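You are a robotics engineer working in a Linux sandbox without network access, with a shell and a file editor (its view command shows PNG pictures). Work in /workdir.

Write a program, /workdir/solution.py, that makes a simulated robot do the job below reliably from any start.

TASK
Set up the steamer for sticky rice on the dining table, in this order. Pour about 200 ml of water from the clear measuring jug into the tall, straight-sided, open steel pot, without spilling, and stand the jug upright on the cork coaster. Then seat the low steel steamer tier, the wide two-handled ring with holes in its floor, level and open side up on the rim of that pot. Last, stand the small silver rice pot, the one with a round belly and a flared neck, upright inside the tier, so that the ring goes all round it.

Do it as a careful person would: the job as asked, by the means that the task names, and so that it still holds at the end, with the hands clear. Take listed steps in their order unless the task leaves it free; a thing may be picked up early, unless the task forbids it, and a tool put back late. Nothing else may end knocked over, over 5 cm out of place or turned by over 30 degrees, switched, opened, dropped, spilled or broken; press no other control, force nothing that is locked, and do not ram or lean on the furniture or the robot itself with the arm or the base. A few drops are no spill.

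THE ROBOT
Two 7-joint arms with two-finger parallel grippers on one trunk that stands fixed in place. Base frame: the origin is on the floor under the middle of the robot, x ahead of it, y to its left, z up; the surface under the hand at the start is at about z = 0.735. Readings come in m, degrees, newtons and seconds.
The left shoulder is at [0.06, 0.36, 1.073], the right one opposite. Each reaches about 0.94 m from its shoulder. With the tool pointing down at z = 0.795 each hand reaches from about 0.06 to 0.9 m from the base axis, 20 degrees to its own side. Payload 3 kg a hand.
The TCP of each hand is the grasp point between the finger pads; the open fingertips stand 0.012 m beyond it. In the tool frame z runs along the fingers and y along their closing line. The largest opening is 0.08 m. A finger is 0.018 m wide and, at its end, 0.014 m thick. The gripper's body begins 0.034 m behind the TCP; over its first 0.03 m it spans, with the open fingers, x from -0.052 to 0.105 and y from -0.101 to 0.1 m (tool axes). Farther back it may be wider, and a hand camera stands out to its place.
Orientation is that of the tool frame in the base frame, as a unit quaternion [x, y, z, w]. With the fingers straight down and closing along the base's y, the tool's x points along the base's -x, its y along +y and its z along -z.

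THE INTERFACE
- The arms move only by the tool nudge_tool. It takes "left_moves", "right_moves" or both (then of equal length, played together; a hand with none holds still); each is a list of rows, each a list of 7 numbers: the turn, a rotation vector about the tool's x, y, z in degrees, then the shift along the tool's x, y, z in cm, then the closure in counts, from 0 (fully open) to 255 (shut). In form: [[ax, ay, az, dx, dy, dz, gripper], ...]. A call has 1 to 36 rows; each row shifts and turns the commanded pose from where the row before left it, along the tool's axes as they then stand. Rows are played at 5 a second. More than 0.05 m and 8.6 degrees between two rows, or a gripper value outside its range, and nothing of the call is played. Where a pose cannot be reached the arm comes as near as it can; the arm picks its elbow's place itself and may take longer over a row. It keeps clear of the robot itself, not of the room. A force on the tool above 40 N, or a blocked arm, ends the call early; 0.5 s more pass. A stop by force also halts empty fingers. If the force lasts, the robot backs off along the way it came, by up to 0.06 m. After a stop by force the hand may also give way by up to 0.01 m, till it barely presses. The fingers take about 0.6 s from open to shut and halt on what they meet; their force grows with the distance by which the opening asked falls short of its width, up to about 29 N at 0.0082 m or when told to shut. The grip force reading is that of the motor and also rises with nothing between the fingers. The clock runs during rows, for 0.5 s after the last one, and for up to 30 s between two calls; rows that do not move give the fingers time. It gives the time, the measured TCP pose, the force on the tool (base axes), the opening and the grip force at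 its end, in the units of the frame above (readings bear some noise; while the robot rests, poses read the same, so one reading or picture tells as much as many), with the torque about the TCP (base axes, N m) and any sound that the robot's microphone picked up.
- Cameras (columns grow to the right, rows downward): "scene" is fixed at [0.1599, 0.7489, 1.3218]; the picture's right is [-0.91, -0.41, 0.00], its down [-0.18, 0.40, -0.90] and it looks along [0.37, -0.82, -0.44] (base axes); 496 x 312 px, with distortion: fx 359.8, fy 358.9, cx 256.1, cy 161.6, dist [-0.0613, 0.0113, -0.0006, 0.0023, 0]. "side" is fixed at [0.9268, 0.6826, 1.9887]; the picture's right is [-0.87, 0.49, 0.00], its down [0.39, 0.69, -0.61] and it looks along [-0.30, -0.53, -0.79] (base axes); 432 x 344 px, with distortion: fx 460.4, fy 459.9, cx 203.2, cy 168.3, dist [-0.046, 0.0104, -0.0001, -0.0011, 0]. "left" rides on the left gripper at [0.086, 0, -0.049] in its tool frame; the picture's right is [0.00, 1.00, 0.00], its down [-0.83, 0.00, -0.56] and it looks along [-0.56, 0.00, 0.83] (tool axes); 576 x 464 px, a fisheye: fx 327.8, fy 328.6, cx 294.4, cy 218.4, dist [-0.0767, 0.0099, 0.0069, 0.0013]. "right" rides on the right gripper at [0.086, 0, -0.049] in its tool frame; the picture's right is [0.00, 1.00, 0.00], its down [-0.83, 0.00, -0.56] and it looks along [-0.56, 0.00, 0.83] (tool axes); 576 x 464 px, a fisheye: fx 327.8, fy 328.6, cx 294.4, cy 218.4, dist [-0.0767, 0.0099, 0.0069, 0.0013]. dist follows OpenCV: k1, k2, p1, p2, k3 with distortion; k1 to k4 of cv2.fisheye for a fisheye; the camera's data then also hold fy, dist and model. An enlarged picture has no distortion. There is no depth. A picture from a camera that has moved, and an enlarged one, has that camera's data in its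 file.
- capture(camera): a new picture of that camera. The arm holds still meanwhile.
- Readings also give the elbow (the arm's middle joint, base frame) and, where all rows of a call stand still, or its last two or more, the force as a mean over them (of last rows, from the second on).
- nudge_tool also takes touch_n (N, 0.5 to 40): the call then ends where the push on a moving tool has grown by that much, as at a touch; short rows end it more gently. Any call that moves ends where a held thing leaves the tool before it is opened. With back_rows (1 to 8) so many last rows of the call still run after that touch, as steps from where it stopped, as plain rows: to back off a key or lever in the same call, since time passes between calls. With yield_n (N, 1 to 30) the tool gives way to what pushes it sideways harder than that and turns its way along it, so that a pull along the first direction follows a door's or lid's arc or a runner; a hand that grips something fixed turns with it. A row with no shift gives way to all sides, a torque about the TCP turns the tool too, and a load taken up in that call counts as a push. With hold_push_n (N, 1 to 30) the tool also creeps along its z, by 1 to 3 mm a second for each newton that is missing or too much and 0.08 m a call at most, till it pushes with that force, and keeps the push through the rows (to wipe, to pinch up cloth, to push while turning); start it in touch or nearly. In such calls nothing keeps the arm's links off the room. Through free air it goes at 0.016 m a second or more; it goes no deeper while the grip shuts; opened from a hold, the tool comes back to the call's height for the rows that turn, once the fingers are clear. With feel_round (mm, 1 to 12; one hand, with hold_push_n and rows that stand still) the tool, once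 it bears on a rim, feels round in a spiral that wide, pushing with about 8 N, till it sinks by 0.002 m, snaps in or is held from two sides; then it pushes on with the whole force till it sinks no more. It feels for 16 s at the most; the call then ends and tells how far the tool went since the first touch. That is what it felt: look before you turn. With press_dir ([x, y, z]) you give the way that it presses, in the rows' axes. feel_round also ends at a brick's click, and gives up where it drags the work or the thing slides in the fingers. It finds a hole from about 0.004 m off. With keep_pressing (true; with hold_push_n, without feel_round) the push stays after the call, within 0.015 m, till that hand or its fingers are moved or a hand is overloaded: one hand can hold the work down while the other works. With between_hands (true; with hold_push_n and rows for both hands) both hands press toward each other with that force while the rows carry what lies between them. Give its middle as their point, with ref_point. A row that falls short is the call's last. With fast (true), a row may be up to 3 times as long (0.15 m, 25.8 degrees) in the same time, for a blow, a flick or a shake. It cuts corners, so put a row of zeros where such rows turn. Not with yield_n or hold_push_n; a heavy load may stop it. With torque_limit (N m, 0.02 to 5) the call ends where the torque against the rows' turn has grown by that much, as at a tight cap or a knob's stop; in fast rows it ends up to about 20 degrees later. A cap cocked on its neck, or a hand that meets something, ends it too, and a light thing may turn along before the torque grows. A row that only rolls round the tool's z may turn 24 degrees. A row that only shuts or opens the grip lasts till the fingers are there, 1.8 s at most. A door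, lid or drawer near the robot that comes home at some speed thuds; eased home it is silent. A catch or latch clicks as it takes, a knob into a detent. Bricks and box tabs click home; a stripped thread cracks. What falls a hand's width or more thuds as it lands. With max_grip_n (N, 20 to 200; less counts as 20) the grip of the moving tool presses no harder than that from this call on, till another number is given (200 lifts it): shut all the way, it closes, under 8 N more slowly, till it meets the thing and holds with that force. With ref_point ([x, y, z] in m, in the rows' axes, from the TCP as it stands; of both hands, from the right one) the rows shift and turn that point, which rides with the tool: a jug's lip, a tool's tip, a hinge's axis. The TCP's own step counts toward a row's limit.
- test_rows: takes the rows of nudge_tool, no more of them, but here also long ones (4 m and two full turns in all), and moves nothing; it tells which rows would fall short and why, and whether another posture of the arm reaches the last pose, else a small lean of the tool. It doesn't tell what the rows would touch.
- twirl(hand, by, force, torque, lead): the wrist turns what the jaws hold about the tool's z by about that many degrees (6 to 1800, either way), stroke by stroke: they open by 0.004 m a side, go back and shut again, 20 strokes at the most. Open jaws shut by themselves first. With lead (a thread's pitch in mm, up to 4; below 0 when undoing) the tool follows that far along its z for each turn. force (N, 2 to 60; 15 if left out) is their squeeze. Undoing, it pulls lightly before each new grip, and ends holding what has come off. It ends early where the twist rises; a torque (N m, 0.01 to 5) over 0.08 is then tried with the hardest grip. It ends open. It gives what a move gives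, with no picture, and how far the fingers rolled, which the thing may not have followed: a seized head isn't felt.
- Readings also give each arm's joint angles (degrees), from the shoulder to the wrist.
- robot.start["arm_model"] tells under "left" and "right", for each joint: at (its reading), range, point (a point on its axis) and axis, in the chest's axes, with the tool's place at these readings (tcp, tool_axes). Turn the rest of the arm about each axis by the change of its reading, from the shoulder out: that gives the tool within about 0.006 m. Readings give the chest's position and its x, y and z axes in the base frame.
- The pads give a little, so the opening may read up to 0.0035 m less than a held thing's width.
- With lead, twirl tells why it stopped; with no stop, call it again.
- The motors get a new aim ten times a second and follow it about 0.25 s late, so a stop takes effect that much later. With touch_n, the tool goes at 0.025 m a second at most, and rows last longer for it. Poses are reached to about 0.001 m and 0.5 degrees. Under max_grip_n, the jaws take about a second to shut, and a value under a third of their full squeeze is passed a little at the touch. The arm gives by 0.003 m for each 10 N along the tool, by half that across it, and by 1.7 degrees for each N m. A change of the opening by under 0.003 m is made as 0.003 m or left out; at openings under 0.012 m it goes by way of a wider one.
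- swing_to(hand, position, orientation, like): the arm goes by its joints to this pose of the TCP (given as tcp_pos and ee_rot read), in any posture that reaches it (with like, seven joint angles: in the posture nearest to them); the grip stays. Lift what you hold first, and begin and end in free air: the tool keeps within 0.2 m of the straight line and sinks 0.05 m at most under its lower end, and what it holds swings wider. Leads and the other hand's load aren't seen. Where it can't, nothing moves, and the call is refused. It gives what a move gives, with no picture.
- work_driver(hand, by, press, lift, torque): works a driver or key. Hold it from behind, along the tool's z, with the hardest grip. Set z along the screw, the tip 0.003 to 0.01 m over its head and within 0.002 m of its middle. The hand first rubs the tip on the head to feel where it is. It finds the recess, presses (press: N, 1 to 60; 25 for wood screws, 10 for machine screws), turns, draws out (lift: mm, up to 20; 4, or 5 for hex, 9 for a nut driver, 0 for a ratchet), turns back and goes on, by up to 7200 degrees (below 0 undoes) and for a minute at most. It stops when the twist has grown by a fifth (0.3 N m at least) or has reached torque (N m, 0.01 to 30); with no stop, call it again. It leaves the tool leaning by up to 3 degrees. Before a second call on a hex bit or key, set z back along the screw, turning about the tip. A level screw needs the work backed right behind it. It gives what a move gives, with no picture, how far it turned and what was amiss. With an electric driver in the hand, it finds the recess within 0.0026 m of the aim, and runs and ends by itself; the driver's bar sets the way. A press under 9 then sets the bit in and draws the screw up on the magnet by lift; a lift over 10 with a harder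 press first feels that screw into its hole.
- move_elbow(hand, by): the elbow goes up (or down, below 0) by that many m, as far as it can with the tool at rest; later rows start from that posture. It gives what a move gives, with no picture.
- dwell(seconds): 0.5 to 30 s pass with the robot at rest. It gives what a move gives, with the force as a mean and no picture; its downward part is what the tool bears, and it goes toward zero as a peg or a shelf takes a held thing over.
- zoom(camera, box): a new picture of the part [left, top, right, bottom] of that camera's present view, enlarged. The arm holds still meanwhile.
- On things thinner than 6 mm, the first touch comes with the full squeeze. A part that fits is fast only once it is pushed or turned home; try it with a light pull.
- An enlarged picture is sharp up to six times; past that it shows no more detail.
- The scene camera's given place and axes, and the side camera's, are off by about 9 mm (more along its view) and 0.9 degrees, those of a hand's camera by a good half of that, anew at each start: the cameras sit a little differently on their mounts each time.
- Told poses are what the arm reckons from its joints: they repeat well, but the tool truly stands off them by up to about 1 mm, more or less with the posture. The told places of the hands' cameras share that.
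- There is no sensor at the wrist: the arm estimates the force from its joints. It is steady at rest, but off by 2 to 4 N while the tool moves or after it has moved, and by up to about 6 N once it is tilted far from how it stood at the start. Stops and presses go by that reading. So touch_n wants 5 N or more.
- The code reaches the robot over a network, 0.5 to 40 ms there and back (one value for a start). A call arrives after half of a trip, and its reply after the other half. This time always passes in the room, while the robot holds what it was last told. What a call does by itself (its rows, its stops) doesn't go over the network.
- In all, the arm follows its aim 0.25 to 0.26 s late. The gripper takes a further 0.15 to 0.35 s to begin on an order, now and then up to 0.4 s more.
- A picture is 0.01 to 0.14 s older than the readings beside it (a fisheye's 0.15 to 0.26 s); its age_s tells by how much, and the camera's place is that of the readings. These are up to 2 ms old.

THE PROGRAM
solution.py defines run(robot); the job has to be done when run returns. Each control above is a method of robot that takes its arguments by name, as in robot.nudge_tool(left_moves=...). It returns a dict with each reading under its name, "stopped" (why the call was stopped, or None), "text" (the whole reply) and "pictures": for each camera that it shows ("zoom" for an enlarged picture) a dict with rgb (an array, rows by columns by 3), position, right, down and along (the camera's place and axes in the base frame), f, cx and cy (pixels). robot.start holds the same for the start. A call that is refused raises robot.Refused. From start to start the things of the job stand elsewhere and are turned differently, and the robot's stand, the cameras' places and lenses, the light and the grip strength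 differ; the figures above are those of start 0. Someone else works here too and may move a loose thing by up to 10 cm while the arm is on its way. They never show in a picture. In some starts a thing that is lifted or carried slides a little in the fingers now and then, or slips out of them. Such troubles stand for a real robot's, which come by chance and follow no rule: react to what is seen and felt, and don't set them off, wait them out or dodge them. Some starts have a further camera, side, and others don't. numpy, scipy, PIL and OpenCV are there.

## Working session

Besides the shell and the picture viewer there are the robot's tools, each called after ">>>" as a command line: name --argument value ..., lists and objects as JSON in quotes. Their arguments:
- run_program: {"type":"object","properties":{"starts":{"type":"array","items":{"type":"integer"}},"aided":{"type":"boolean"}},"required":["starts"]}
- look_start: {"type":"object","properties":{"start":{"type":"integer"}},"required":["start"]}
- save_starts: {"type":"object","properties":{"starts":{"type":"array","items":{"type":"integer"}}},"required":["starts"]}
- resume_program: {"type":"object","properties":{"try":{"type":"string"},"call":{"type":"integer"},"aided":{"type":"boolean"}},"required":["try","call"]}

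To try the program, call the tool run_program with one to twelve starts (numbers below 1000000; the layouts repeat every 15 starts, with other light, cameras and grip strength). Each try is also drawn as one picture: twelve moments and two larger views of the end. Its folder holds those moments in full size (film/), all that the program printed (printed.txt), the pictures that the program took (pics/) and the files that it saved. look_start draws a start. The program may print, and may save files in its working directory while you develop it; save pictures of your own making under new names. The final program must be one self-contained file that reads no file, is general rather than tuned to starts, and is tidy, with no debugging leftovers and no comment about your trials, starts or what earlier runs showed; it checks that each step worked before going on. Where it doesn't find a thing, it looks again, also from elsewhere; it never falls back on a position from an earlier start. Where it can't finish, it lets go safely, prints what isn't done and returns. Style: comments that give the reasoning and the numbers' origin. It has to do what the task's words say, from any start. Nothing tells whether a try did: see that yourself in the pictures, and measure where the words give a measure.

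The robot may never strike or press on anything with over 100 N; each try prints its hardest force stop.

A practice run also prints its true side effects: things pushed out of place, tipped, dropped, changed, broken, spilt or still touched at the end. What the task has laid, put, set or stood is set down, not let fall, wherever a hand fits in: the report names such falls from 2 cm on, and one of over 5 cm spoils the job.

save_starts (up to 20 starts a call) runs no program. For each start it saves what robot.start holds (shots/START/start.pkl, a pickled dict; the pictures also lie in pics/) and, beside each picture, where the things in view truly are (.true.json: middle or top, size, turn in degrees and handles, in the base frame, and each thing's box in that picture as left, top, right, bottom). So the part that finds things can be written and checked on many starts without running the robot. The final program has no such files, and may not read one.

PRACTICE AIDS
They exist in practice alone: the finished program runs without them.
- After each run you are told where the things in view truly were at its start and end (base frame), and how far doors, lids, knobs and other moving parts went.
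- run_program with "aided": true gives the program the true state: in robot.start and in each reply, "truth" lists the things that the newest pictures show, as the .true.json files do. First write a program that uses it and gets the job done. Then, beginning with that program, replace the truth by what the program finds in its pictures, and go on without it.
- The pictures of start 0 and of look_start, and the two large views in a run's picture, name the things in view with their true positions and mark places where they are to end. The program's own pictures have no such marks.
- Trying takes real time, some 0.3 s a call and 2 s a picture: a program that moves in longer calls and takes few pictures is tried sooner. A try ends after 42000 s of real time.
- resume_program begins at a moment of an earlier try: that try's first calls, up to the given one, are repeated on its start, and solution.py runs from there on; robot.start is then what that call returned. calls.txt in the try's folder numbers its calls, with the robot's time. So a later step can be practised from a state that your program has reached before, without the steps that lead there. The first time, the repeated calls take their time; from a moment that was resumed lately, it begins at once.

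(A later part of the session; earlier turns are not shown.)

```bash
cd /workdir && cat src/c_see.py src/c_shape.py src/c_water.py src/d_plan.py
```

```text
# ----------------------------------------------------------------------------------------------
# Pictures from the hands' cameras
# ----------------------------------------------------------------------------------------------
GRID_STEP = 0.002                               # about one pixel from the survey's height
GRID = np.dstack(np.meshgrid(np.arange(0.2, 1.05, GRID_STEP), np.arange(-0.7, 0.7, GRID_STEP), [0.0]))


def edge_field(rgb, blur, faint):
    """Per pixel, the edge's direction as a doubled-angle vector whose length levels off at 1 for
    slopes well over faint (grey levels a pixel): so a glass edge can count like the bold cloth."""
    smooth = cv2.GaussianBlur(rgb, (0, 0), 0.7)
    gx = cv2.Scharr(smooth, -1, 1, 0, scale=1 / 32)
    gy = cv2.Scharr(smooth, -1, 0, 1, scale=1 / 32)
    xx, yy, xy = (gx * gx).mean(2), (gy * gy).mean(2), (gx * gy).mean(2)
    edges = np.dstack([xx - yy, 2 * xy]) / (xx + yy + faint ** 2)[..., None]
    return cv2.GaussianBlur(edges, (0, 0), blur) if blur else edges


class View:
    """A picture with its camera. mount is the camera's true frame within the told one."""

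    def __init__(self, picture, mount=Pose((0, 0, 0))):
        self.rgb = picture["rgb"].astype(np.float32)
        axes = np.stack([picture["right"], picture["down"], picture["along"]], 1)
        self.told = Pose(picture["position"], Rotation.from_matrix(axes).as_matrix())
        self.mount, self.camera = mount, self.told @ mount
        self.focal = np.array([picture["f"], picture.get("fy", picture["f"])])
        self.middle = np.array([picture["cx"], picture["cy"]])
        self.fisheye = picture["dist"] if picture.get("model") == "fisheye" else None
        self.edges = {}
        self.free = np.ones(self.rgb.shape[:2], np.uint8)

    def project(self, points):
        """Pixels of the points, and which of them the picture shows."""
        local = (points - self.camera.p) @ self.camera.R
        flat, depth = local[..., :2], local[..., 2]
        if self.fisheye is None:
            flat = flat / np.maximum(depth, 1e-3)[..., None]
        else:
            off = np.hypot(flat[..., 0], flat[..., 1]) + 1e-9
            angle = np.arctan2(off, depth)
            bent = angle * np.polyval([*self.fisheye[::-1], 1.0], angle ** 2)
            flat = flat * (bent / off)[..., None]
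        pixels = flat * self.focal + self.middle
        rows, columns = self.rgb.shape[:2]
        inside = np.clip(pixels, 2, [columns - 3, rows - 3])
        seen = (inside == pixels).all(-1) & (self.free[inside[..., 1].astype(int), inside[..., 0].astype(int)] > 0)
        # The gripper's body hides all beyond 30 degrees down the picture; the lens ends at 58.
        seen &= (local[..., 1] < 0.58 * depth) & (depth > 0.53 * np.linalg.norm(local, axis=-1))
        return pixels, seen

    def blank_out(self, points):
        """Disregard the part of the picture that a body covers, given as points 1 cm apart."""
        radii = 0.007 * self.focal[0] / np.linalg.norm(points - self.camera.p, axis=1)
        for (u, v), radius in zip(self.project(points)[0].round().astype(int), radii):
            cv2.circle(self.free, (u, v), round(radius), 0, -1)

    def sample(self, image, pixels):
        """Values of an image of this picture's size at these pixels, interpolated."""
        rows, columns = image.shape[:2]
        u = np.clip(pixels[..., 0], 0, columns - 1.001)
        v = np.clip(pixels[..., 1], 0, rows - 1.001)
        i, j = v.astype(int), u.astype(int)
        a, b = (v - i)[..., None], (u - j)[..., None]
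        return ((1 - a) * ((1 - b) * image[i, j] + b * image[i, j + 1])
                + a * ((1 - b) * image[i + 1, j] + b * image[i + 1, j + 1]))

    def edge_map(self, blur, faint):
        if (blur, faint) not in self.edges:     # a fit asks for the same one many times over
            self.edges = {(blur, faint): edge_field(self.rgb, blur, faint)}
        return self.edges[blur, faint]

    def plan_view(self, z):
        """The picture redrawn on the table's grid, as if all it shows lay at height z."""
        pixels, seen = self.project(GRID + z * UP)
        return cv2.remap(self.rgb, pixels.astype(np.float32), None, cv2.INTER_LINEAR), seen

    def edge_match(self, points, tangents, blur, faint):
        """For points of a curve: 1 where an edge runs along it, -1 across it, 0 if none or unseen."""
        pixels, seen = self.project(points)
        way = self.project(points + 1e-3 * tangents)[0] - pixels
        du, dv = way[..., 0], way[..., 1]
        edges = self.sample(self.edge_map(blur, faint), pixels)
        match = (edges[..., 0] * (dv * dv - du * du) - edges[..., 1] * 2 * du * dv) / (du * du + dv * dv + 1e-12)
        return match * seen, seen

    def cloth_corners(self):
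        """Where the cloth's checks meet, on the table as this view puts it."""
        colour, seen = self.plan_view(TABLE_Z)
        seen &= np.linalg.norm(GRID + TABLE_Z * UP - self.camera.p, axis=2) < 0.75   # farther off they smear
        grey = colour[..., 1] / (colour[..., 0] + 10)                    # white 0.95, red 0.2
        smooth = cv2.GaussianBlur(grey, (0, 0), 3)
        saddle = cv2.Sobel(smooth, -1, 1, 1) ** 2 - cv2.Sobel(smooth, -1, 2, 0) * cv2.Sobel(smooth, -1, 0, 2)
        peaks = (saddle == cv2.dilate(saddle, np.ones((15, 15)))) & (saddle > 2e-3)
        peaks &= cv2.erode(seen.astype(np.uint8), np.ones((21, 21)), borderValue=0) > 0
        found = np.argwhere(peaks)[:, None, ::-1].astype(np.float32)
        if not len(found):
            return np.zeros((0, 3))
        found = cv2.cornerSubPix(grey, np.ascontiguousarray(found), (5, 5), (-1, -1),
                                 (cv2.TERM_CRITERIA_COUNT, 10, 0))[:, 0]
        # A true crossing looks the same when turned half round; the edge of a thing doesn't.
        patches = [cv2.getRectSubPix(grey, (15, 15), tuple(map(float, c))) for c in found]
        true = [np.corrcoef(p.ravel(), p[::-1, ::-1].ravel())[0, 1] > 0.95 for p in patches]
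        return GRID[0, 0] + TABLE_Z * UP + GRID_STEP * np.pad(found[true], ((0, 0), (0, 1)))


def meet_table(camera, rays):
    """Where rays, given in the camera's frame, meet the table."""
    way = rays @ camera.R.T
    return camera.p[:2] + way[:, :2] * (TABLE_Z - camera.p[2]) / way[:, 2:]


def calibrate(views):
    """Find how each hand's camera really sits (off by some 5 mm and 0.5 degrees): the mounts
    under which all views agree on where the cloth's corners are. views: (hand, View) pairs."""
    rays = [view.told.inverse().apply(view.cloth_corners()) for _, view in views]
    which = np.concatenate([[k] * len(ray) for k, ray in enumerate(rays)])

    def mounts(x):
        return {hand: Pose(0.005 * m[:3], turn(0.5 * m[3:])) for hand, m in zip(HANDS, x.reshape(2, 6))}

    def on_table(x):
        mount = mounts(x)
        return np.vstack([meet_table(view.told @ mount[hand], ray) for ray, (hand, view) in zip(rays, views)])

    def errors(x, i, j):
        places = on_table(x)
        return np.concatenate([(places[i] - places[j]).ravel() / 0.001, x])

    x = np.zeros(12)
    for gate in (0.025, 0.005):                 # first under half a check, then tight
        places = on_table(x)
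        close = np.linalg.norm(places[:, None] - places, axis=2) < gate
        i, j = np.nonzero(close & (which[:, None] < which))
        x = least_squares(errors, x, args=(i, j), loss="soft_l1").x
    return mounts(x)


def align(view, known):
    """Correct a view so that it puts the cloth's corners where they are known to be. The arm errs by a
    millimetre and a tenth of a degree or two with its posture, and a far, slanting view enlarges that."""
    corners = view.cloth_corners()
    i, j = np.nonzero(np.linalg.norm(corners[:, None] - known, axis=2) < 0.02)
    rays = view.camera.inverse().apply(corners[i])

    def mount(x):
        return view.mount @ Pose(0.001 * x[:3], turn(0.1 * x[3:]))

    def errors(x):
        return np.concatenate([(meet_table(view.told @ mount(x), rays) - known[j, :2]).ravel() / 0.002, x])
    view.mount = mount(least_squares(errors, np.zeros(6), loss="soft_l1").x)
    view.camera = view.told @ view.mount


# ----------------------------------------------------------------------------------------------
# Finding the things: their known outlines are laid over the pictures' edges
# ----------------------------------------------------------------------------------------------
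AROUND = np.arange(0.0, 360.0, 4.0)
FAINT = {JUG: 2.5, POT: 10.0, TIER: 6.0, RICE: 8.0, COASTER: 6.0}    # slope of each one's usual edge


def circle(radius, z=0.0, part=slice(None)):
    """Points and tangents of a level circle, or of a part of it."""
    return radius * heading(AROUND[part]) + z * UP, heading(AROUND[part] + 90.0)


def silhouette(profile, eye):
    """The outline of a stack of cones: the two lines along which each is seen edge on, and the arcs
    of the bends that join them. Returns (points, tangents) for each part."""
    parts, spreads = [], []
    for (r0, d0), (r1, d1) in zip(profile, profile[1:]):
        grazing = (r0 + (r0 - r1) / (d1 - d0) * (eye[2] + d0)) / np.hypot(*eye[:2])
        spreads.append(np.degrees(np.arccos(np.clip(grazing, -1, 1))))
        if abs(grazing) < 1:
            for out in heading(azimuth(eye) + np.array([-1, 1]) * spreads[-1]):
                line = np.linspace(r0 * out - d0 * UP, r1 * out - d1 * UP, round((d1 - d0) / 0.005))
                parts.append((line, np.gradient(line, axis=0) / 0.005))
    off = np.abs(wrap(AROUND - azimuth(eye)))
    for (radius, depth), above, below in zip(profile[1:], spreads, spreads[1:] + [0.0]):
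        parts.append(circle(radius, -depth, (below <= off) & (off < above)))
    return parts


def body_edges(kind, eye):
    """Points and tangents, in the thing's frame, of the edges that a camera at eye sees."""
    def in_line_with_mouth(points):
        crossing = points + (eye - points) * points[:, 2:] / (points[:, 2:] - eye[2])
        return (eye[2] > 0) & (np.hypot(crossing[:, 0], crossing[:, 1]) < kind.rim[0])
    toward_eye = heading(AROUND) @ eye
    parts = [circle(radius) for radius in kind.rim]
    if kind.foot:
        parts.append(circle(kind.foot, -kind.height, toward_eye > kind.foot))
    if kind.neck:                               # seen from outside, or through the mouth
        radius, depth = kind.neck
        shown = (toward_eye > radius) | in_line_with_mouth(circle(radius, -depth)[0])
        parts.append(circle(radius, -depth, shown))
    for points, tangents in silhouette(kind.profile, eye):
        shown = ~in_line_with_mouth(points) | (kind is JUG)     # glass hides nothing
        parts.append((points[shown], tangents[shown]))
    return np.vstack([p for p, _ in parts]), np.vstack([t for _, t in parts])


def handle_edges(kind, eye):
    """The same for the two sides of each 9 mm bar of its handles."""
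    points = np.vstack(kind.bars)
    tangents = np.vstack([np.tile(bar[-1] - bar[0], (len(bar), 1)) for bar in kind.bars])
    across = np.cross(tangents, points - eye)
    across *= 0.0045 / np.linalg.norm(across, axis=1, keepdims=True)
    tangents /= np.linalg.norm(tangents, axis=1, keepdims=True)
    return np.vstack([points + across, points - across]), np.vstack([tangents, tangents])


def agreement(kind, pose, views, edges=body_edges, blur=0.0):
    """How well the pictures bear out the thing at this pose: about 0 by chance, 1 at best."""
    total, count = 0.0, 0.0
    for view in views:
        points, tangents = edges(kind, pose.inverse().apply(view.camera.p))
        match, seen = view.edge_match(pose.apply(points), tangents @ pose.R.T, blur, FAINT[kind])
        total += match.sum()
        count += max(seen.sum(), 0.4 * len(seen))       # a glimpse of a short arc proves little
    return total / count


def best_fit(score, size, grids):
    """The offsets (mm or degrees) that maximise score(offsets, blur): the best on each grid in turn,
    in blurred pictures, then refined in ever sharper ones. A grid gives values for some offsets."""
    x = np.zeros(size)
    for grid in grids:
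        tries = np.tile(x, (np.prod([len(values) for values in grid.values()]), 1))
        tries[:, list(grid)] = list(itertools.product(*grid.values()))
        x = max(tries, key=lambda y: score(y, 3.0))
    for blur, step in ((3.0, 2.0), (1.2, 1.0), (0.0, 0.5)):
        simplex = x + step * np.vstack([np.zeros(size), np.eye(size)])
        x = minimize(lambda y: -score(y, blur), x, method="Nelder-Mead",
                     options={"initial_simplex": simplex, "xatol": 0.1, "fatol": 2e-3}).x
    return x


def fit_standing(kind, pose, views):
    """Slide an upright thing's outline onto the pictures. Returns its pose and the agreement."""
    def place(x):
        return pose.moved([0.001 * x[0], 0.001 * x[1], 0])
    near = range(-6, 7, 3)
    fitted = place(best_fit(lambda x, blur: agreement(kind, place(x), views, blur=blur), 2, [{0: near, 1: near}]))
    return fitted, agreement(kind, fitted, views)


def fit_held(kind, pose, tool, views):
    """The same for a thing in the fingers. About the tool's x, y and z it may sag, swing and be
    squared by the pads, and it may slide down; sideways and up it has only the play of the cameras' errors."""
    def place(x):
        hinge = turn(tool.R @ x[:3])
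        return Pose(tool.p + hinge @ (pose.p - tool.p) + tool.R @ x[3:] / 1000, hinge @ pose.R)

    def score(x, blur):
        thing = place(x)
        risen = max(0.0, 1000 * (-thing.inverse().apply(tool.p)[2] - kind.wall[1]))
        return agreement(kind, thing, views, blur=blur) - 0.003 * (x[3] ** 2 + x[4] ** 2 + risen ** 2)
    angles, slides = range(-12, 13, 2), range(-3, 28, 3)
    grids = [{0: angles[4:-4], 2: angles, 5: slides}, {1: angles, 5: slides}, {0: angles, 2: angles}]
    fitted = place(best_fit(score, 6, grids))
    return fitted, agreement(kind, fitted, views)


def fit_handles(kind, pose, views):
    """The upright pose turned so that its handles lie where the pictures show them."""
    if not kind.handles:
        return pose
    turned = [upright(pose.p, yaw) for yaw in np.arange(0.0, 360.0 / kind.handles, 2.0)]
    return max(turned, key=lambda candidate: agreement(kind, candidate, views, handle_edges, 0.7))


def ring_map(kind, views, z, radius):
    """For each place on the grid: how well a level ring about it, at height z, follows the
    pictures' edges, times the share of its inside that has the thing's colour."""
    n = int(radius / GRID_STEP) + 3
    u, v = np.meshgrid(np.arange(-n, n + 1), np.arange(-n, n + 1))
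    off = np.hypot(u, v) - radius / GRID_STEP
    ring, disc, twice = np.exp(-off ** 2), 1.0 * (off < -2), 2 * np.arctan2(v, u)
    edges = coloured = shown = 0
    for view in views:
        colour, seen = view.plan_view(z)
        red, green, blue = np.moveaxis(colour, 2, 0)
        if kind is COASTER:                     # cork is near (190, 150, 85)
            right = (green > 0.55 * red) & (green - blue > 0.12 * red)
        else:                                   # steel and water are pale; the red checks' share is 0.25
            right = np.minimum(green, blue) > 0.5 * red
        edges = edges + edge_field(colour, 0, FAINT[kind]) * seen[..., None]
        coloured, shown = coloured + (right & seen), shown + seen

    def mean(image, kernel, weight=1.0):
        return cv2.filter2D(image.astype(np.float32), -1, weight * kernel / kernel.sum())
    follows = mean(edges[..., 0], ring, np.cos(twice)) + mean(edges[..., 1], ring, np.sin(twice))
    share = mean(coloured, disc) / (mean(shown, disc) + 1e-3)
    return follows / (mean(shown, ring) + 0.25 * len(views)) * share ** 2


def search(kind, views, others, near=None, base=TABLE_Z):
    """The best place for a thing that stands at height base: anywhere that the others leave free,
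    or within 14 cm of near (things get moved by up to 10). Returns its pose and the agreement."""
    scores = ring_map(kind, views, base + kind.height, kind.rim[0] - 0.001)
    if kind is JUG:                             # the water's edge is plainer than the rim
        levels = np.arange(0.02, 0.09, 0.007)
        scores += np.max([ring_map(kind, views, base + level, 0.0385) for level in levels], 0)
    for other, pose in others.items():
        if base == TABLE_Z and other is not kind and COASTER not in (kind, other):
            scores[np.linalg.norm(GRID[..., :2] - pose.p[:2], axis=2) < 0.9 * (other.radius + kind.radius)] = -1
    if near is not None:
        scores[np.linalg.norm(GRID[..., :2] - near[:2], axis=2) > 0.14] = -1
    place = GRID[np.unravel_index(scores.argmax(), scores.shape)]
    return fit_standing(kind, standing(kind, place, base=base), views)


# ----------------------------------------------------------------------------------------------
# The water
# ----------------------------------------------------------------------------------------------
WANTED_ML = 200.0
MARGIN_ML = 25.0                                # a millimetre of level is 5 ml, and two are read
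JUG_DEPTH = 0.106                               # inside; the radius grows from 36.6 to 40.5 mm


def inner_radius(level):
    return 0.0366 + (0.0405 - 0.0366) * level / JUG_DEPTH


def ml_at(level):
    """Volume of the cone's frustum up to this level."""
    low, high = inner_radius(0.0), inner_radius(level)
    return 1e6 * np.pi * level * (low * low + low * high + high * high) / 3


def ml_kept(tilt):
    """What the jug can hold at this tilt: thin slices, each cut off by the level of the lip."""
    level = (np.arange(200) + 0.5) * JUG_DEPTH / 200
    radius = inner_radius(level)
    edge = inner_radius(JUG_DEPTH) - (JUG_DEPTH - level) / np.tan(np.radians(tilt))
    half = np.arccos(np.clip(edge / radius, -1, 1))
    return 1e6 * JUG_DEPTH * np.mean(radius ** 2 * (half - np.sin(2 * half) / 2))


def tilt_keeping(ml):
    return brentq(lambda tilt: ml_kept(tilt) - np.clip(ml, 1.0, 480.0), 1.0, 92.0)


def water_in(jug, views):
    """Millilitres in the jug, from the level ring where the water meets the glass, and how well
    the pictures show that ring."""
    def shown(level):
        points, tangents = circle(inner_radius(level))
        middle = jug.apply((level - JUG_DEPTH) * UP)
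        return np.mean([view.edge_match(points + middle, tangents, 0.7, FAINT[JUG])[0] for view in views])
    level = max(np.arange(0.005, 0.098, 0.00025), key=shown)
    return ml_at(level), shown(level)


# ----------------------------------------------------------------------------------------------
# Planning. All three things are taken by a pinch of the wall just under the rim: they are too wide
# for the jaws, and the jug's thin handle would let it swing.
# ----------------------------------------------------------------------------------------------
GOES_ON = {JUG: COASTER, TIER: POT, RICE: TIER}
TIER_FLOOR = 0.004                              # thickness
CARRY_GAP = 0.03                                # between a carried thing's foot and the highest rim
LIP_AHEAD = 0.03                                # of the pot's middle: the stream runs back under the jug


def seat(kind, things, yaw=0.0):
    """The pose in which the thing is to end."""
    under = things[GOES_ON[kind]]
    base = under.p[2] - (TIER.height - TIER_FLOOR if kind is RICE else 0.0)
    return standing(kind, under.p, yaw, base)


def carry_height(kind, things):
    """Height of the thing's top at which it passes over all the others."""
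    return max(pose.p[2] for other, pose in things.items() if other is not kind) + CARRY_GAP + kind.height


def ease(arm, kind, pose, tool, things):
    """How comfortably the hand holds the thing at this pose and can lift it to the carrying height:
    1 with 3 cm of room, 4 cm of reach and 50 degrees of wrist to spare, under 0 if it can't."""
    beside = {other: place for other, place in things.items()
              if other is not kind and np.linalg.norm((place.p - pose.p)[:2]) > 0.06}
    room = clearance(tool.apply(np.vstack([HAND_POINTS, FINGER_POINTS])), beside)
    lifts = np.linspace(0, carry_height(kind, things) - pose.p[2], 4)
    reach = min(arm.spare_reach(tool.moved(lift * UP)) for lift in lifts)
    return min(1.0, (room - 0.003) / 0.03, reach / 0.04, (155.0 - arm.twist(tool)) / 50.0)


def plan_pinches(arm, kind, things):
    """The pinches of the thing where it stands, the best first: (ease, tool pose) each."""
    pose, options = things[kind], []
    # With its middle on this side of the hand, the jug pours away from the arm and the others
    # reach the pot with the pinch toward the shoulder, both with the wrist near mid range.
    side = -SIDE[arm.hand] if kind is JUG else SIDE[arm.hand]
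    toward_shoulder = azimuth(SHOULDER[arm.hand] - pose.p)
    for where in np.arange(0.0, 360.0, 5.0):
        from_handle = wrap(where - pose.yaw())
        if kind is JUG:     # the lip lies opposite the pinch, and the handle must stay out of the stream
            allowed, liked = 40 <= abs(from_handle) <= 115, from_handle * side < 0      # and out of the view
        else:               # the near side saves reach and lies away from the table's clutter
            allowed = not kind.handles or 35 <= abs(from_handle) <= 145
            liked = np.cos(np.radians(where - toward_shoulder))
        if allowed:
            tool = pinch(kind, pose, where, side)
            value = ease(arm, kind, pose, tool, things)
            options.append((value + 0.2 * liked - 0.0005 * arm.twist(tool), value, tool))
    return [option[1:] for option in sorted(options, key=lambda option: -option[0])]


def plan_seat(arm, kind, in_hand, things, yaw_now):
    """The best turn of the held thing on its seat: (ease, the thing's pose)."""
    options = []
    for change in np.arange(-180.0, 180.0, 10.0):
        pose = seat(kind, things, yaw_now + change)
        value = ease(arm, kind, pose, pose @ in_hand.inverse(), things)
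        if kind is JUG:     # its handle needs room too
            others = {other: place for other, place in things.items() if other not in (JUG, COASTER)}
            value = min(value, clearance(pose.apply(np.vstack(JUG.bars)), others) / 0.05)
        options.append((value - 0.001 * abs(change), value, pose))
    return max(options, key=lambda option: option[0])[1:]


def pouring_pose(in_hand, pot, yaw, tilt):
    """The tool pose that tips the held jug straight away from the pinch, its lip over the pot and as
    low as it can be with 12 mm between the pot's rim and the jug or the hand: a short fall stays
    together. yaw is the tool's before it tips."""
    away = np.array([0.0, np.sign(in_hand.p[1]), 0.0])
    way = tool_pose(pot.p, yaw).R @ away
    tool = tool_pose(pot.p + LIP_AHEAD * way, yaw, tilt * np.cross(UP, way))
    tool = tool.moved(-tool.R @ (in_hand.p + JUG.radius * away))
    points = tool.apply(np.vstack([HAND_POINTS, in_hand.apply(JUG.points)])) - pot.p
    # Within 12 mm of the rim's circle a point needs the full gap, and ever less farther off.
    off = np.abs(np.hypot(points[:, 0], points[:, 1]) - np.mean(POT.rim))
    lift = np.max(0.012 - points[:, 2] - 2.0 * np.maximum(off - 0.012, 0))
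    return tool.moved(max(lift, 0.0) * UP)
```

```bash
cd /workdir && cat src/e_job.py; cat hook.py
```

```text
# ----------------------------------------------------------------------------------------------
# The job. One hand works while the other watches from the side, so every look is a stereo pair.
# ----------------------------------------------------------------------------------------------
SURE = 0.29                                     # the agreement that proves a thing; chance gives about 0.1
LIKELY = 0.18                                   # and that bears out a half hidden one where it is expected
SEATED = {JUG: 0.010, TIER: 0.007, RICE: 0.03}  # how far off its seat's middle a thing may end
TRIES = 8                                       # at a step, before it is given up


def parked(hand):
    return tool_pose([0.42, 0.45 * SIDE[hand], 1.2])


def apart(a, b):
    return np.linalg.norm((a.p - b.p)[:2])


class Job:
    def __init__(self, robot):
        self.robot = robot
        self.arms = {hand: Arm(robot, hand) for hand in HANDS}
        self.mounts = {hand: Pose((0, 0, 0)) for hand in HANDS}
        self.corners = None                     # of the cloth's checks
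        self.things = {}                        # the pose in which each thing last stood
        self.lost = []                          # things that were not where they were expected
        self.arm = self.watcher = self.watcher_view = None
        self.held = self.in_hand = None         # what the working hand holds, and its pose in the tool frame
        self.first_ml = None                    # what the jug held at first
        self.poured_ml = 0.0

    # -- Looking ---------------------------------------------------------------------------------
    def picture(self, arm):
        arm.rest(0.5)                           # a picture is up to 0.26 s older than its camera's place
        return View(self.robot.capture(camera=arm.hand)["pictures"][arm.hand], self.mounts[arm.hand])

    def close_up(self, arm, view, point, radius):
        """An enlarged picture of what lies about the point, by a camera that still has this view."""
        rows, columns = view.rgb.shape[:2]
        half = view.focal[0] * radius / np.linalg.norm(point - view.camera.p)
        u, v = np.clip(view.project(point)[0], 0, [columns, rows])
        box = np.clip([u - half, v - half, u + half, v + half], 0, [columns, rows] * 2)
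        reply = self.robot.zoom(camera=arm.hand, box=[int(edge) for edge in box])
        return View(reply["pictures"]["zoom"], view.mount)

    def look(self, point):
        """The working hand's picture, and the watching hand's of what lies about the point."""
        views = [self.picture(self.arm), self.close_up(self.watcher, self.watcher_view, point, 0.19)]
        views[1].blank_out(self.arm.pose().apply(HAND_POINTS))
        return views

    def survey(self):
        """Look over the table from both hands, calibrate their cameras and find all five things."""
        shots = [(hand, self.robot.start["pictures"][hand]) for hand in HANDS]
        for hand, arm in self.arms.items():
            arm.grip = AJAR
            arm.move(parked(hand))
        for shift in (0.0, -0.08, 0.08):        # if something isn't found, look again from elsewhere
            for hand, arm in self.arms.items():
                side = SIDE[hand]
                # Widely different turns tell the camera's shift from its tilt.
                for pose in (tool_pose([0.62 + shift, 0.15 * side, 1.17], -90.0 * side),
                             tool_pose([0.58 + shift, 0.12 * side, 1.17], 40.0 * side),
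                             camera_pose([0.5 + shift / 2, 0.17 * side, 1.22], 0.0, 0.0),
                             camera_pose([0.42 + shift, 0.45 * side, 1.27], -70.0 * side, 50.0)):
                    arm.move(pose)
                    arm.rest(0.5)
                    shots.append((hand, self.robot.capture(camera=hand)["pictures"][hand]))
                arm.move(parked(hand))
            self.mounts = calibrate([(hand, View(picture)) for hand, picture in shots])
            views = [View(picture, self.mounts[hand]) for hand, picture in shots]
            self.corners = np.vstack([view.cloth_corners() for view in views])
            self.things, missing = {}, []
            for kind in (POT, TIER, RICE, COASTER, JUG):        # the plainest first
                pose, sure = search(kind, views, self.things)
                if sure > SURE:
                    self.things[kind] = fit_handles(kind, pose, views)
                else:
                    missing.append(kind.name)
            if not missing:
                return
        raise Failure(f"the {' and the '.join(missing)} could not be found")

    def locate(self, kind, views):
        """Bring a standing thing's place up to date; returns how far it lay from where it was
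        thought to be, or None if these views don't show it."""
        old = self.things[kind]
        pose, sure = fit_standing(kind, old, views)
        if sure < SURE:                         # it is half hidden, or it has been moved
            pose, elsewhere = search(kind, views, self.things, old.p, old.p[2] - kind.height)
            if elsewhere < max(SURE, sure + 0.05):
                return 0.0 if sure > LIKELY else None
        self.things[kind] = upright(pose.p, old.yaw())
        return apart(pose, old)

    def has_moved(self, kind, views, covered=False):
        """Whether someone has moved the thing since it was last seen. One that the hand or its load
        covers may not show at all, and has moved only if it shows elsewhere."""
        distance = self.locate(kind, views)
        if distance is None and not covered:
            self.lost.append(kind)
            raise Failure(f"the {kind.name} is not where it was")
        return distance is not None and distance > 0.01

    def view_from_above(self, point, yaw):
        """Put the working hand's camera 0.28 m over the point, looking down as steeply as it can."""
        for pitch in (10.0, 25.0, 40.0, 50.0):
            eye = point + 0.28 * (UP - np.tan(np.radians(pitch)) * heading(yaw))
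            pose = camera_pose(eye, yaw, pitch)
            if self.arm.spare_reach(pose) > 0.03:
                break
        self.travel(pose)

    def find(self, kind):
        """Look closely at a thing and at its handles; if it isn't there, search for it from elsewhere,
        on its seat as well as on the table."""
        for offset in (0.0, 50.0, -50.0):
            last = self.things[kind].p
            self.view_from_above(last, azimuth(last - SHOULDER[self.arm.hand]) + offset)
            views = self.look(last)
            if self.locate(kind, views) is None or agreement(kind, self.things[kind], views) < SURE:
                places = [search(kind, views, self.things)]
                if kind in GOES_ON:
                    on_seat = seat(kind, self.things).p
                    places.append(search(kind, views, self.things, on_seat, on_seat[2] - kind.height))
                pose, sure = max(places, key=lambda place: place[1])
                if sure < SURE:
                    continue
                self.things[kind] = pose
            if kind.handles:
                pose = self.things[kind]
                near = self.close_up(self.arm, views[0], pose.p - 0.02 * UP, kind.radius + 0.06)
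                self.things[kind] = fit_handles(kind, pose, [near, views[1]])
            return views
        raise Failure(f"the {kind.name} is not to be seen standing upright")

    def load(self):
        """The pose of the held thing."""
        return self.arm.pose() @ self.in_hand

    def check_load(self, views):
        """See how the held thing hangs in the fingers now."""
        if not self.gripping():
            raise Failure(f"the {self.held.name} is no longer in the fingers")
        tool = self.arm.pose()
        pose, sure = fit_held(self.held, self.load(), tool, views)
        if sure > LIKELY:
            self.in_hand = tool.inverse() @ pose

    # -- Handling --------------------------------------------------------------------------------
    def gripping(self):
        """Whether a wall, 2 to 5 mm thick, keeps the shut fingers apart."""
        return self.arm.grip == SHUT and 0.0008 < self.arm.read("opening") < 0.012

    def travel(self, goal):
        """Take the empty hand to the goal by way of a height that clears all the things."""
        here = self.arm.pose()
        clear = max(pose.p[2] for pose in self.things.values()) + 0.07
        self.arm.move(here.at_height(max(here.p[2], clear)), goal.at_height(max(goal.p[2], clear)), goal)

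    def choose_hands(self, kind):
        """Give the thing to the hand that manages both ends best. Only the left reaches far enough to pour."""
        def merit(arm):
            value, tool = plan_pinches(arm, kind, self.things)[0]
            in_hand = tool.inverse() @ self.things[kind]
            value = min(value, plan_seat(arm, kind, in_hand, self.things, 0.0)[0])
            return value - 0.2 * np.linalg.norm(self.things[kind].p - SHOULDER[arm.hand])
        self.arm = self.arms["left"] if kind is JUG else max(self.arms.values(), key=merit)
        self.watcher = next(arm for arm in self.arms.values() if arm is not self.arm)
        self.watcher_view = None

    def watch(self, *kinds):
        """Post the free hand 0.38 m to the side of these things, out of the working arm's way. It aims
        at the carrying height, so that its own fingers hide nothing."""
        places = np.array([self.things[kind].p for kind in kinds])
        middle = (places.min(0) + places.max(0)) / 2
        side = SIDE[self.watcher.hand]
        eye = np.array([max(0.42, middle[0] - 0.2), side * (max(side * places[:, 1]) + 0.38), 1.25])
        if self.watcher_view is None or np.linalg.norm(eye - self.watcher_view.camera.p) > 0.12:
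            sight = np.append(middle[:2], 1.0) - eye
            pitch = np.degrees(np.arctan2(np.hypot(*sight[:2]), -sight[2]))
            self.watcher.move(camera_pose(eye, azimuth(sight), pitch))
            self.watcher_view = self.picture(self.watcher)
            align(self.watcher_view, self.corners)

    def take(self, kind):
        """Pinch the thing and lift it to the carrying height."""
        self.find(kind)
        lift = (carry_height(kind, self.things) - self.things[kind].p[2]) * UP
        for value, tool in plan_pinches(self.arm, kind, self.things):
            if value > 0 and self.arm.can_follow(tool.moved(0.12 * UP), tool, tool.moved(lift)):
                break
        else:
            raise Failure(f"there is no room or reach to take the {kind.name}")
        grasp = self.things[kind].inverse() @ tool
        # Someone may move it meanwhile: look with the fingertips just over the rim, and again astride it.
        over = (kind.wall[1] + 0.03) * UP
        self.travel(tool.moved(over))
        for astride in (False, True):
            if astride:
                tool = self.things[kind] @ grasp
                self.arm.move(tool.moved(over - 0.005 * UP), tool, speed=0.025, touch_n=12)
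            if self.has_moved(kind, self.look(self.things[kind].p - 0.04 * UP), covered=astride):
                raise Failure(f"the {kind.name} has been moved")
        self.arm.set_grip(SHUT)
        if not self.gripping():
            raise Failure(f"the fingers missed the wall of the {kind.name}")
        # The shutting pads square the wall, so the middle comes to lie on their closing line.
        self.held, self.in_hand = kind, grasp.inverse()
        tool = self.arm.pose()
        self.arm.move(tool.moved(0.02 * UP), speed=0.03)
        self.arm.move(tool.moved(lift), speed=0.08)
        self.check_load(self.look(self.load().p - 0.04 * UP))
        if self.in_hand.inverse().p[2] > -0.003:                # under 15 mm of wall are left between the pads
            raise Failure(f"the {kind.name} has slid to the fingertips")

    def carry(self, goal):
        """Take the held thing, level and at the carrying height, in a straight line to over the goal."""
        def tool(pose):
            return pose.at_height(carry_height(self.held, self.things)) @ self.in_hand.inverse()
        start = upright(self.load().p, self.load().yaw())
        by = self.arm.coordinates(tool(goal))[6] - self.arm.coordinates(tool(start))[6]
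        path = [upright(start.p + share * (goal.p - start.p), start.yaw() + share * by)
                for share in np.linspace(0, 1, 9)]
        self.arm.move(*map(tool, path), speed=0.1, turn_speed=30.0)

    def hold_at(self, pose, speed=0.06):
        self.arm.move(pose @ self.in_hand.inverse(), speed=speed, turn_speed=10.0)

    def set_down(self, pose):
        """Lower the held thing from just over this pose till it stands, let go and lift the hand."""
        tool = pose @ self.in_hand.inverse()
        for _ in range(3):                      # the force reading is rough: a touch far too high is tried again
            self.arm.go(tool.moved(-0.005 * UP), speed=0.012, touch_n=8)
            if self.arm.pose().p[2] < tool.p[2] + 0.005:
                break
        self.things[self.held] = upright(self.load().p, self.load().yaw()).at_height(pose.p[2])
        self.release()

    def release(self):
        self.arm.set_grip(AJAR)
        self.held = None
        self.arm.move(self.arm.pose().moved(0.06 * UP), speed=0.06)

    def put(self):
        """Stand the held thing on its seat, looking at both on the way down."""
        kind, under = self.held, GOES_ON[self.held]
        for _ in range(TRIES):
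            value, goal = plan_seat(self.arm, kind, self.in_hand, self.things, self.load().yaw())
            if value < 0:
                raise Failure(f"there is no room or reach to put the {kind.name} on the {under.name}")
            self.carry(goal)
            self.watch(under)
            for gap in (None, 0.02):
                if gap:
                    self.hold_at(seat(kind, self.things, goal.yaw()).moved(gap * UP))
                views = self.look((self.load().p + self.things[under].p) / 2 - 0.05 * UP)
                self.check_load(views)
                if kind is not JUG:             # a steel load blocks the hand's own view
                    views = views[1:]
                if self.has_moved(under, views, covered=under is COASTER and gap is not None):
                    break
            else:
                goal = seat(kind, self.things, goal.yaw())
                self.hold_at(goal.moved(0.01 * UP))
                self.set_down(goal)
                return
        raise Failure(f"the {under.name} keeps moving")

    def recover(self):
        """After a mishap: stand what is still held back where it came from, and clear the hand."""
        if self.held and self.gripping():
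            home = self.things[self.held]
            self.watch(self.held, GOES_ON[self.held], POT)
            self.carry(home)
            self.hold_at(home.moved(0.015 * UP))
            self.set_down(home)
        else:
            self.release()
        self.travel(parked(self.arm.hand))

    def give_up(self):
        """Let go safely: where the thing came from or, failing that, on whatever lies under it."""
        with contextlib.suppress(Failure, self.robot.Refused):
            self.recover()
        with contextlib.suppress(Failure, self.robot.Refused):
            if self.held:
                way_down = self.load().p[2] - self.held.height - TABLE_Z + 0.005
                self.arm.go(self.arm.pose().moved(-way_down * UP), speed=0.025, touch_n=8)
                self.release()

    # -- Pouring ---------------------------------------------------------------------------------
    def measure(self):
        """Millilitres in the held jug."""
        self.arm.rest(2.0)                      # till the sloshing has died down
        views = self.look(self.load().p - 0.05 * UP)
        self.check_load(views)
        return water_in(self.load(), views)[0]

    def tip(self, ml_now, ml_left):
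        """Tip the jug over the pot till it keeps ml_left, and bring it back upright."""
        brim, last = tilt_keeping(ml_now), tilt_keeping(ml_left - 4.0)
        ready, close = brim - 23.0, brim - 13.0
        start = self.arm.pose()

        def pose(tilt):
            return pouring_pose(self.in_hand, self.things[POT], yaw, tilt)
        for _ in range(TRIES):
            along = azimuth(self.things[POT].p - SHOULDER[self.arm.hand])
            for yaw in (along, along - 20.0, along - 40.0):     # turned inward, it needs less reach
                path = [pose(ready).moved(0.035 * UP), *map(pose, np.linspace(close, last, 5))]
                if min(map(self.arm.spare_reach, path)) > 0.025 and self.arm.can_follow(*path):
                    break
            else:
                raise Failure("the pot is out of reach for pouring")
            self.arm.move(path[0], speed=0.08, turn_speed=25.0)
            self.arm.move(pose(ready).moved(0.01 * UP), pose(close), speed=0.05, turn_speed=10.0)
            if not self.has_moved(POT, self.look(self.things[POT].p)):
                break
            self.arm.move(path[0], speed=0.05, turn_speed=15.0)
        else:
            raise Failure("the pot keeps moving")
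        # Briskly, at 15 degrees a second: a thin, slow stream clings to the jug and runs down it.
        stopped = self.arm.go(*map(pose, np.linspace(close, last, 15)[1:]), turn_speed=15.0)
        if not stopped:
            self.arm.rest(1.0)
        self.arm.move(*map(pose, np.linspace(last if not stopped else close, close, 8)), turn_speed=40.0)
        self.arm.rest(2.0)                      # the last drops fall into the pot
        self.arm.move(path[0], speed=0.05, turn_speed=15.0)
        self.arm.move(start, speed=0.08, turn_speed=25.0)

    def pour(self):
        """Pour, read the level again, and top up (twice at most) if too little has gone in."""
        for tips in range(4):
            ml = self.measure()
            if self.first_ml is None:
                self.first_ml = ml
            self.poured_ml = self.first_ml - ml
            if self.poured_ml > WANTED_ML - MARGIN_ML or ml < MARGIN_ML or tips == 3:
                return
            self.tip(ml, self.first_ml - WANTED_ML)

    # -- The three steps -------------------------------------------------------------------------
    def is_seated(self, kind):
        """See from above whether the thing stands in the middle of its seat."""
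        views = self.find(kind)
        if kind is JUG:                         # the other seats are hidden, and were seen just before
            self.locate(COASTER, views)
        error = self.things[kind].p - seat(kind, self.things).p
        return np.hypot(*error[:2]) < SEATED[kind] and abs(error[2]) < 0.003

    def bring(self, kind):
        """Bring a thing to its seat (the jug by way of the pot), starting anew after a mishap."""
        why = None
        for _ in range(TRIES):
            try:
                if why:
                    print(f"Starting the step anew: {why}.")
                    self.recover()
                self.choose_hands(kind)
                self.watch(kind, GOES_ON[kind], POT)
                while self.lost:
                    self.find(self.lost.pop())
                self.take(kind)
                if kind is JUG:
                    self.pour()
                self.put()
                if self.is_seated(kind):
                    return
                raise Failure(f"the {kind.name} stands off the middle of the {GOES_ON[kind].name}")
            except (Failure, self.robot.Refused) as trouble:
                why = trouble
        raise Failure(why)


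def run(robot):
    job = Job(robot)
    steps = {JUG: "pour the water and stand the jug on the coaster",
             TIER: "seat the tier on the pot",
             RICE: "stand the rice pot in the tier"}
    try:
        job.survey()
        for kind in list(steps):
            job.bring(kind)
            del steps[kind]
    except (Failure, robot.Refused) as why:
        if job.arm:
            job.give_up()
        print(f"Stopped: {why}. Not done: {'; '.join(steps.values())}.")
        return
    job.arm.go(parked(job.arm.hand))
    verdict = "Done" if abs(job.poured_ml - WANTED_ML) <= MARGIN_ML else "Done but for the amount"
    print(f"{verdict}: about {job.poured_ml:.0f} of the jug's {job.first_ml:.0f} ml were poured.")



# ===== development hooks =====
import pickle,time as _time
LOG=[]; NAMES={JUG:'measuring jug',POT:'steamer pot',TIER:'steamer tier',RICE:'sticky rice pot',COASTER:'cork coaster'}
STATE={'t':0,'truth':{},'n':0}
np.set_printoptions(precision=1,suppress=True,linewidth=200)
T0=_time.time()
class Abort(Exception): pass
def say(*a): STATE['log'].write('[%.0f #%d r%.0f] '%(STATE['t'],STATE['n'],_time.time()-T0)+' '.join(map(str,a))+'\n'); STATE['log'].flush()
class Spy:
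    def __init__(s,r): s.r=r; s.start=r.start; s.Refused=r.Refused
    def __getattr__(s,name):
        f=getattr(s.r,name)
        def g(**k):
            if _time.time()-T0>GUARD: raise Abort('real time guard')
            r0=_time.time(); t0=STATE['t']; out=f(**k); STATE['n']+=1; STATE['t']=out.get('t',STATE['t'])
            STATE['calls'].write('%d %s %s t=%.1f dt=%.1f real=%.1f\n'%(STATE['n'],name,list(k)[0],STATE['t'],STATE['t']-t0,_time.time()-r0)); STATE['calls'].flush()
            for t in out.get('truth') or []: STATE['truth'][t['name']]=t
            if out.get('stopped'): say('STOP',out['stopped'][:200], {q:out[q] for q in out if q.endswith(('opening','wrist_force'))})
            if name=='test_rows' and 'would fall short' in out['text']: say('TEST',out['text'][:300])
            for key in out:
                if 'sound' in key and out[key]: say('SOUND',out[key])
            return out
        return g
_vi=View.__init__
def _v(s,picture,mount=Pose((0,0,0))):
    _vi(s,picture,mount); s.src=({k:v for k,v in picture.items()},(mount.p,mount.R))
View.__init__=_v
def err(kind,pose):
    t=STATE['truth'].get(NAMES[kind])
    if not t: return ''
    c=pose.apply(np.array([0.022 if kind is JUG else 0,0,-kind.height/2]))
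    return 'err %s yaw %+.0f tilt %s/%.1f'%(1000*(c-np.array(t['centre'])),wrap((pose.yaw()-t['yaw'])*kind.handles)/max(kind.handles,1),t.get('tilt'),pose.tilt())
def rec(tag,kind,views,**k):
    LOG.append(dict(tag=tag,kind=kind.name,views=[v.src for v in views] if len(views)<3 else None,truth=dict(STATE['truth']),t=STATE['t'],things={q.name:(p.p,p.R) for q,p in STATE['job'].things.items()},**{a:((b.p,b.R) if isinstance(b,Pose) else b) for a,b in k.items()}))
_fs=fit_standing
def fit_standing(kind,pose,views):
    p,a=_fs(kind,pose,views); say('  stand',kind.name,'L%d'%len(LOG),'%.4f %.4f %.3f'%tuple(p.p),'d%.1f'%(1000*apart(p,pose)),'a%.2f'%a,[round(float(agreement(kind,p,[v])),2) for v in views] if len(views)<3 else '',err(kind,p)); rec('stand',kind,views,start=pose,pose=p,a=a); return p,a
_fh=fit_held
def fit_held(kind,pose,tool,views):
    p,a=_fh(kind,pose,tool,views); ih=tool.inverse()@p; ax=-ih.R[:,2]
    wall=ih.inverse().p
    say('  held',kind.name,'L%d'%len(LOG),'a%.2f'%a,[round(float(agreement(kind,p,[v])),2) for v in views],'axis',np.degrees(np.arcsin(ax[:2])),'r %.1f depth %.1f x %.1f'%(1000*np.hypot(*wall[:2]),-1000*wall[2],1000*ih.p[0]),'open',STATE['job'].arm.read('opening'),err(kind,p)); rec('held',kind,views,start=pose,pose=p,tool=tool,a=a); return p,a
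_wi=water_in
def water_in(jug,views):
    r=_wi(jug,views); say('  water','L%d'%len(LOG),'%.0f ml a%.2f'%r,['%.0f %.2f'%_wi(jug,[v]) for v in views]); rec('water',JUG,views,pose=jug,ml=r[0]); return r
_fha=fit_handles
def fit_handles(kind,pose,views):
    p=_fha(kind,pose,views)
    if kind.handles: say('  handles',kind.name,'%.0f'%p.yaw(),err(kind,p)); rec('handles',kind,views,pose=p)
    return p
def _trace(name):
    f=getattr(Job,name)
    def g(s,*a,**k):
        say(name,*[x.name if isinstance(x,Kind) else round(x) if isinstance(x,float) else '' for x in a],s.arm.hand if s.arm else '', 'z %.4f'%s.load().p[2] if name=='release' and s.held else '')
        try: return f(s,*a,**k)
        except Failure as e: say('FAIL in',name,e); raise
    setattr(Job,name,g)
for _n in ('take','put','tip','recover','is_seated','release','set_down'): _trace(_n)
_ji=Job.__init__
def _j(s,r): _ji(s,r); STATE['job']=s
Job.__init__=_j
_run=run
def run(robot):
    STATE['log']=open('log.txt','w'); STATE['calls']=open('timing.txt','w'); say('begin',_time.strftime('%H:%M:%S'))
    for t in robot.start.get('truth') or []: STATE['truth'][t['name']]=t
    try: _run(Spy(robot))
    except Abort as e: print('dev abort:',e)
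    finally:
        import resource; say('end',resource.getrusage(0).ru_maxrss//1024,'MB'); pickle.dump(LOG,open('log.pkl','wb'))
if MODE=='dry':
    def _pour(s): s.first_ml=s.measure()
    Job.pour=_pour
if MODE=='pouronly':
    _p=Job.pour
    def _pour(s):
        _p(s); raise Abort('poured %.0f of %.0f'%(s.poured_ml,s.first_ml))
    Job.pour=_pour
```

```bash
cd /workdir && ls runs | tail -8 && ls runs/023* | head -30; for d in runs/023*70*; do echo $d; ls $d; head -60 $d/log.txt; done 2>/dev/null | cut -c1-220
```

```text
026_start36
026_start38
026_start48
026_start49
026_start50
026_start58
026_start70
026_start78
runs/023_start36:
calls.txt
film
film.png
log.pkl
log.txt
pics
printed.txt
solution.py
timing.txt

runs/023_start55:
calls.txt
film
film.png
log.pkl
log.txt
pics
printed.txt
solution.py
timing.txt

runs/023_start56:
calls.txt
film
film.png
log.pkl
log.txt
pics
printed.txt
runs/023_start70
calls.txt
film
film.png
log.pkl
log.txt
pics
printed.txt
solution.py
timing.txt
[0 #0 r0] begin 00:36:23
[51 #28 r116]   stand pot L0 0.7401 0.1298 0.925 d2.1 a0.60  err [ 0.1 -0.2  0. ] yaw -90 tilt 0/0.0
[51 #28 r117]   handles pot 92 err [ 0.1 -0.2  0. ] yaw +2 tilt 0/0.0
[51 #28 r120]   stand tier L2 0.4259 -0.2334 0.813 d2.3 a0.59  err [-0.1  0.6 -0. ] yaw +3 tilt 0/0.0
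[51 #28 r120]   handles tier 176 err [-0.1  0.6 -0. ] yaw -1 tilt 0/0.0
[51 #28 r124]   stand rice pot L4 0.5351 0.2915 0.878 d1.2 a0.53  err [0.1 0.5 0.5] yaw +0 tilt 0/0.0
[51 #28 r127]   stand coaster L5 0.3937 -0.0100 0.741 d2.7 a0.41  err [1.7 2.  0. ] yaw +0 tilt 0/0.0
[51 #28 r137]   stand jug L6 0.5132 0.0950 0.845 d1.2 a0.42  err [13.2 20.  -0. ] yaw +68 tilt 0/0.0
[51 #28 r138]   handles jug -68 err [-0.5 -0.4 -0. ] yaw +0 tilt 0/0.0
[72 #31 r166] take jug left 
[77 #35 r177]   stand jug L8 0.5155 0.0944 0.845 d2.4 a0.43 [0.48, 0.4] err [ 1.8 -1.  -0. ] yaw +0 tilt 0/0.0
[77 #36 r179]   handles jug -68 err [ 1.8 -1.  -0. ] yaw +0 tilt 0/0.0
[85 #41 r195]   stand jug L10 0.5115 0.0929 0.845 d4.3 a0.41 [0.43, 0.36] err [-2.3 -2.5 -0. ] yaw +0 tilt 0/0.0
[89 #45 r205]   stand jug L11 0.5113 0.0935 0.845 d0.5 a0.34 [0.48, 0.13] err [-2.4 -1.9 -0. ] yaw +0 tilt 0/0.0
[98 #51 r686]   held jug L12 a0.37 [0.51, 0.18] axis [-0.1  1.8] r 41.2 depth 13.0 x -4.9 open 0.0035 err [-1.9 -2.3  0.8] yaw -3 tilt 0/0.3
[102 #55 r705]   held jug L13 a0.37 [0.49, 0.19] axis [-0.3  1.8] r 41.1 depth 13.1 x -4.7 open 0.0035 err [-1.9 -2.4  0.9] yaw -2 tilt 0/0.5
[102 #55 r705]   water L14 289 ml a0.23 ['287 0.34', '292 0.13']
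[102 #55 r705] put left 
[108 #59 r724]   held jug L15 a0.37 [0.48, 0.21] axis [-0.3  2.1] r 41.6 depth 13.2 x -5.0 open 0.0035 err [-1.4 -2.6  0.5] yaw -3 tilt 1/0.2
[108 #59 r724]   stand coaster L16 0.3921 -0.0114 0.741 d2.2 a0.56 [0.4, 0.73] err [0.1 0.6 0. ] yaw +0 tilt 0/0.0
[114 #63 r751]   held jug L17 a0.31 [0.52, 0.0] axis [1.5 2.8] r 41.9 depth 12.7 x -3.8 open 0.0035 err [ 1.8 -3.4  0.8] yaw -5 tilt 1/2.1
[114 #63 r751]   stand coaster L18 0.3921 -0.0129 0.741 d1.5 a0.13 [0.18, 0.01] err [ 0.1 -0.9  0. ] yaw +0 tilt 0/0.0
[114 #63 r751]   stand coaster L19 0.2502 0.0501 0.741 d23.3 a0.11 [0.16, 0.05] err [-141.8   62.1    0. ] yaw +0 tilt 0/0.0
[117 #64 r760] set_down  left 
[120 #65 r768] STOP stopped in row 9 (left hand): the force on the tool changed by as much as was asked; the commanded pose now lies on the row's line, as far along as the tool got {'left_wrist_force': [-1.3, 0.6, 0.3], 
[120 #65 r768] release left z 0.8522
[123 #67 r777] is_seated jug left 
[130 #71 r792]   stand jug L20 0.3884 -0.0089 0.851 d4.7 a0.54 [0.59, 0.51] err [-1.8 -1.2 -0. ] yaw -4 tilt 0/0.0
[130 #72 r794]   handles jug -36 err [-0.8  0.2 -0. ] yaw +0 tilt 0/0.0
[130 #72 r794]   stand coaster L22 0.3908 -0.0099 0.741 d2.0 a0.24 [0.17, 0.32] err [-1.2  2.1  0. ] yaw +0 tilt 0/0.0
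[130 #72 r794]   stand coaster L23 0.2953 -0.0894 0.741 d7.3 a0.09 [0.05, 0.12] err [-96.7 -77.4   0. ] yaw +0 tilt 0/0.0
[136 #75 r804] take tier right 
[141 #79 r816]   stand tier L24 0.4269 -0.2341 0.813 d1.2 a0.65 [0.54, 0.74] err [ 0.9 -0.1 -0. ] yaw -1 tilt 0/0.0
[141 #80 r818]   handles tier 178 err [ 0.9 -0.1 -0. ] yaw +1 tilt 0/0.0
[145 #85 r827]   stand tier L26 0.4254 -0.2318 0.813 d2.7 a0.46 [0.5, 0.45] err [-0.6  2.2 -0. ] yaw +1 tilt 0/0.0
[150 #89 r841]   stand tier L27 0.4273 -0.2346 0.813 d3.3 a0.42 [0.01, 0.65] err [ 1.3 -0.6 -0. ] yaw +1 tilt 0/0.0
[160 #95 r882]   held tier L28 a0.56 [0.11, 0.81] axis [-0.   1.7] r 114.2 depth 25.6 x -14.1 open 0.0027 err [ 1.7 -2.1  0.1] yaw +0 tilt 1/0.7
[160 #95 r882] put right 
[167 #99 r907]   held tier L29 a0.55 [0.11, 0.81] axis [0.1 1.7] r 113.3 depth 25.5 x -14.8 open 0.0027 err [ 1.8 -0.2 -0.2] yaw +0 tilt 0/0.1
[167 #99 r907]   stand pot L30 0.7414 0.1292 0.925 d1.4 a0.35 [0.35] err [ 1.4 -0.8  0. ] yaw +2 tilt 0/0.0
[171 #103 r920]   held tier L31 a0.54 [0.1, 0.8] axis [0.1 1.7] r 113.9 depth 24.9 x -14.3 open 0.0027 err [ 2.2 -0.8 -0.6] yaw -0 tilt 0/0.2
[171 #103 r920]   stand pot L32 0.7414 0.1292 0.925 d0.0 a0.34 [0.34] err [ 1.4 -0.8  0. ] yaw +2 tilt 0/0.0
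[173 #104 r927] set_down  right 
[176 #105 r935] STOP stopped in row 10 (right hand): the force on the tool changed by as much as was asked; the commanded pose now lies on the row's line, as far along as the tool got {'left_wrist_force': [-0.1, -1.2, 0.
[176 #105 r935] release right z 1.0023
[179 #107 r943] is_seated tier right 
[184 #111 r955]   stand tier L33 0.7393 0.1293 1.003 d2.6 a0.70 [0.74, 0.66] err [-0.7 -0.7  0. ] yaw -0 tilt 0/0.0
[184 #112 r957]   handles tier 34 err [-0.7 -0.7  0. ] yaw -1 tilt 0/0.0
[188 #115 r965] take rice pot left 
[193 #119 r977]   stand rice pot L35 0.5348 0.2922 0.878 d0.7 a0.59 [0.53, 0.64] err [-0.2  1.2  0.5] yaw +0 tilt 0/0.0
[200 #124 r994]   stand rice pot L36 0.5378 0.2894 0.878 d4.1 a0.04 [0.02, 0.06] err [13.8 82.4  0.5] yaw +0 tilt 0/0.0
[200 #124 r994]   stand rice pot L37 0.5238 0.2084 0.878 d0.4 a0.42 [0.19, 0.59] err [-0.2  1.4  0.5] yaw +0 tilt 0/0.0
[200 #124 r994] FAIL in take the rice pot has been moved
[200 #124 r994] recover left 
[200 #124 r994] release left 
[211 #130 r1040] take rice pot left 
[214 #134 r1058]   stand rice pot L38 0.5241 0.2084 0.878 d0.3 a0.56 [0.47, 0.63] err [0.1 1.4 0.5] yaw +0 tilt 0/0.0
[221 #139 r1085]   stand rice pot L39 0.5242 0.2078 0.878 d0.6 a0.38 [0.23, 0.53] err [0.2 0.8 0.5] yaw +0 tilt 0/0.0
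[226 #143 r1107]   stand rice pot L40 0.5239 0.2088 0.878 d1.0 a0.39 [0.06, 0.64] err [-0.1  1.8  0.5] yaw +0 tilt 0/0.0
[227 #144 r1115] STOP stopped in row 1 (left hand): the force on the tool passed its limit at 40 N (the readings are from after the stop); the commanded pose is now the measured one {'left_wrist_force': [-0.5, 0.6, 0.7],
```

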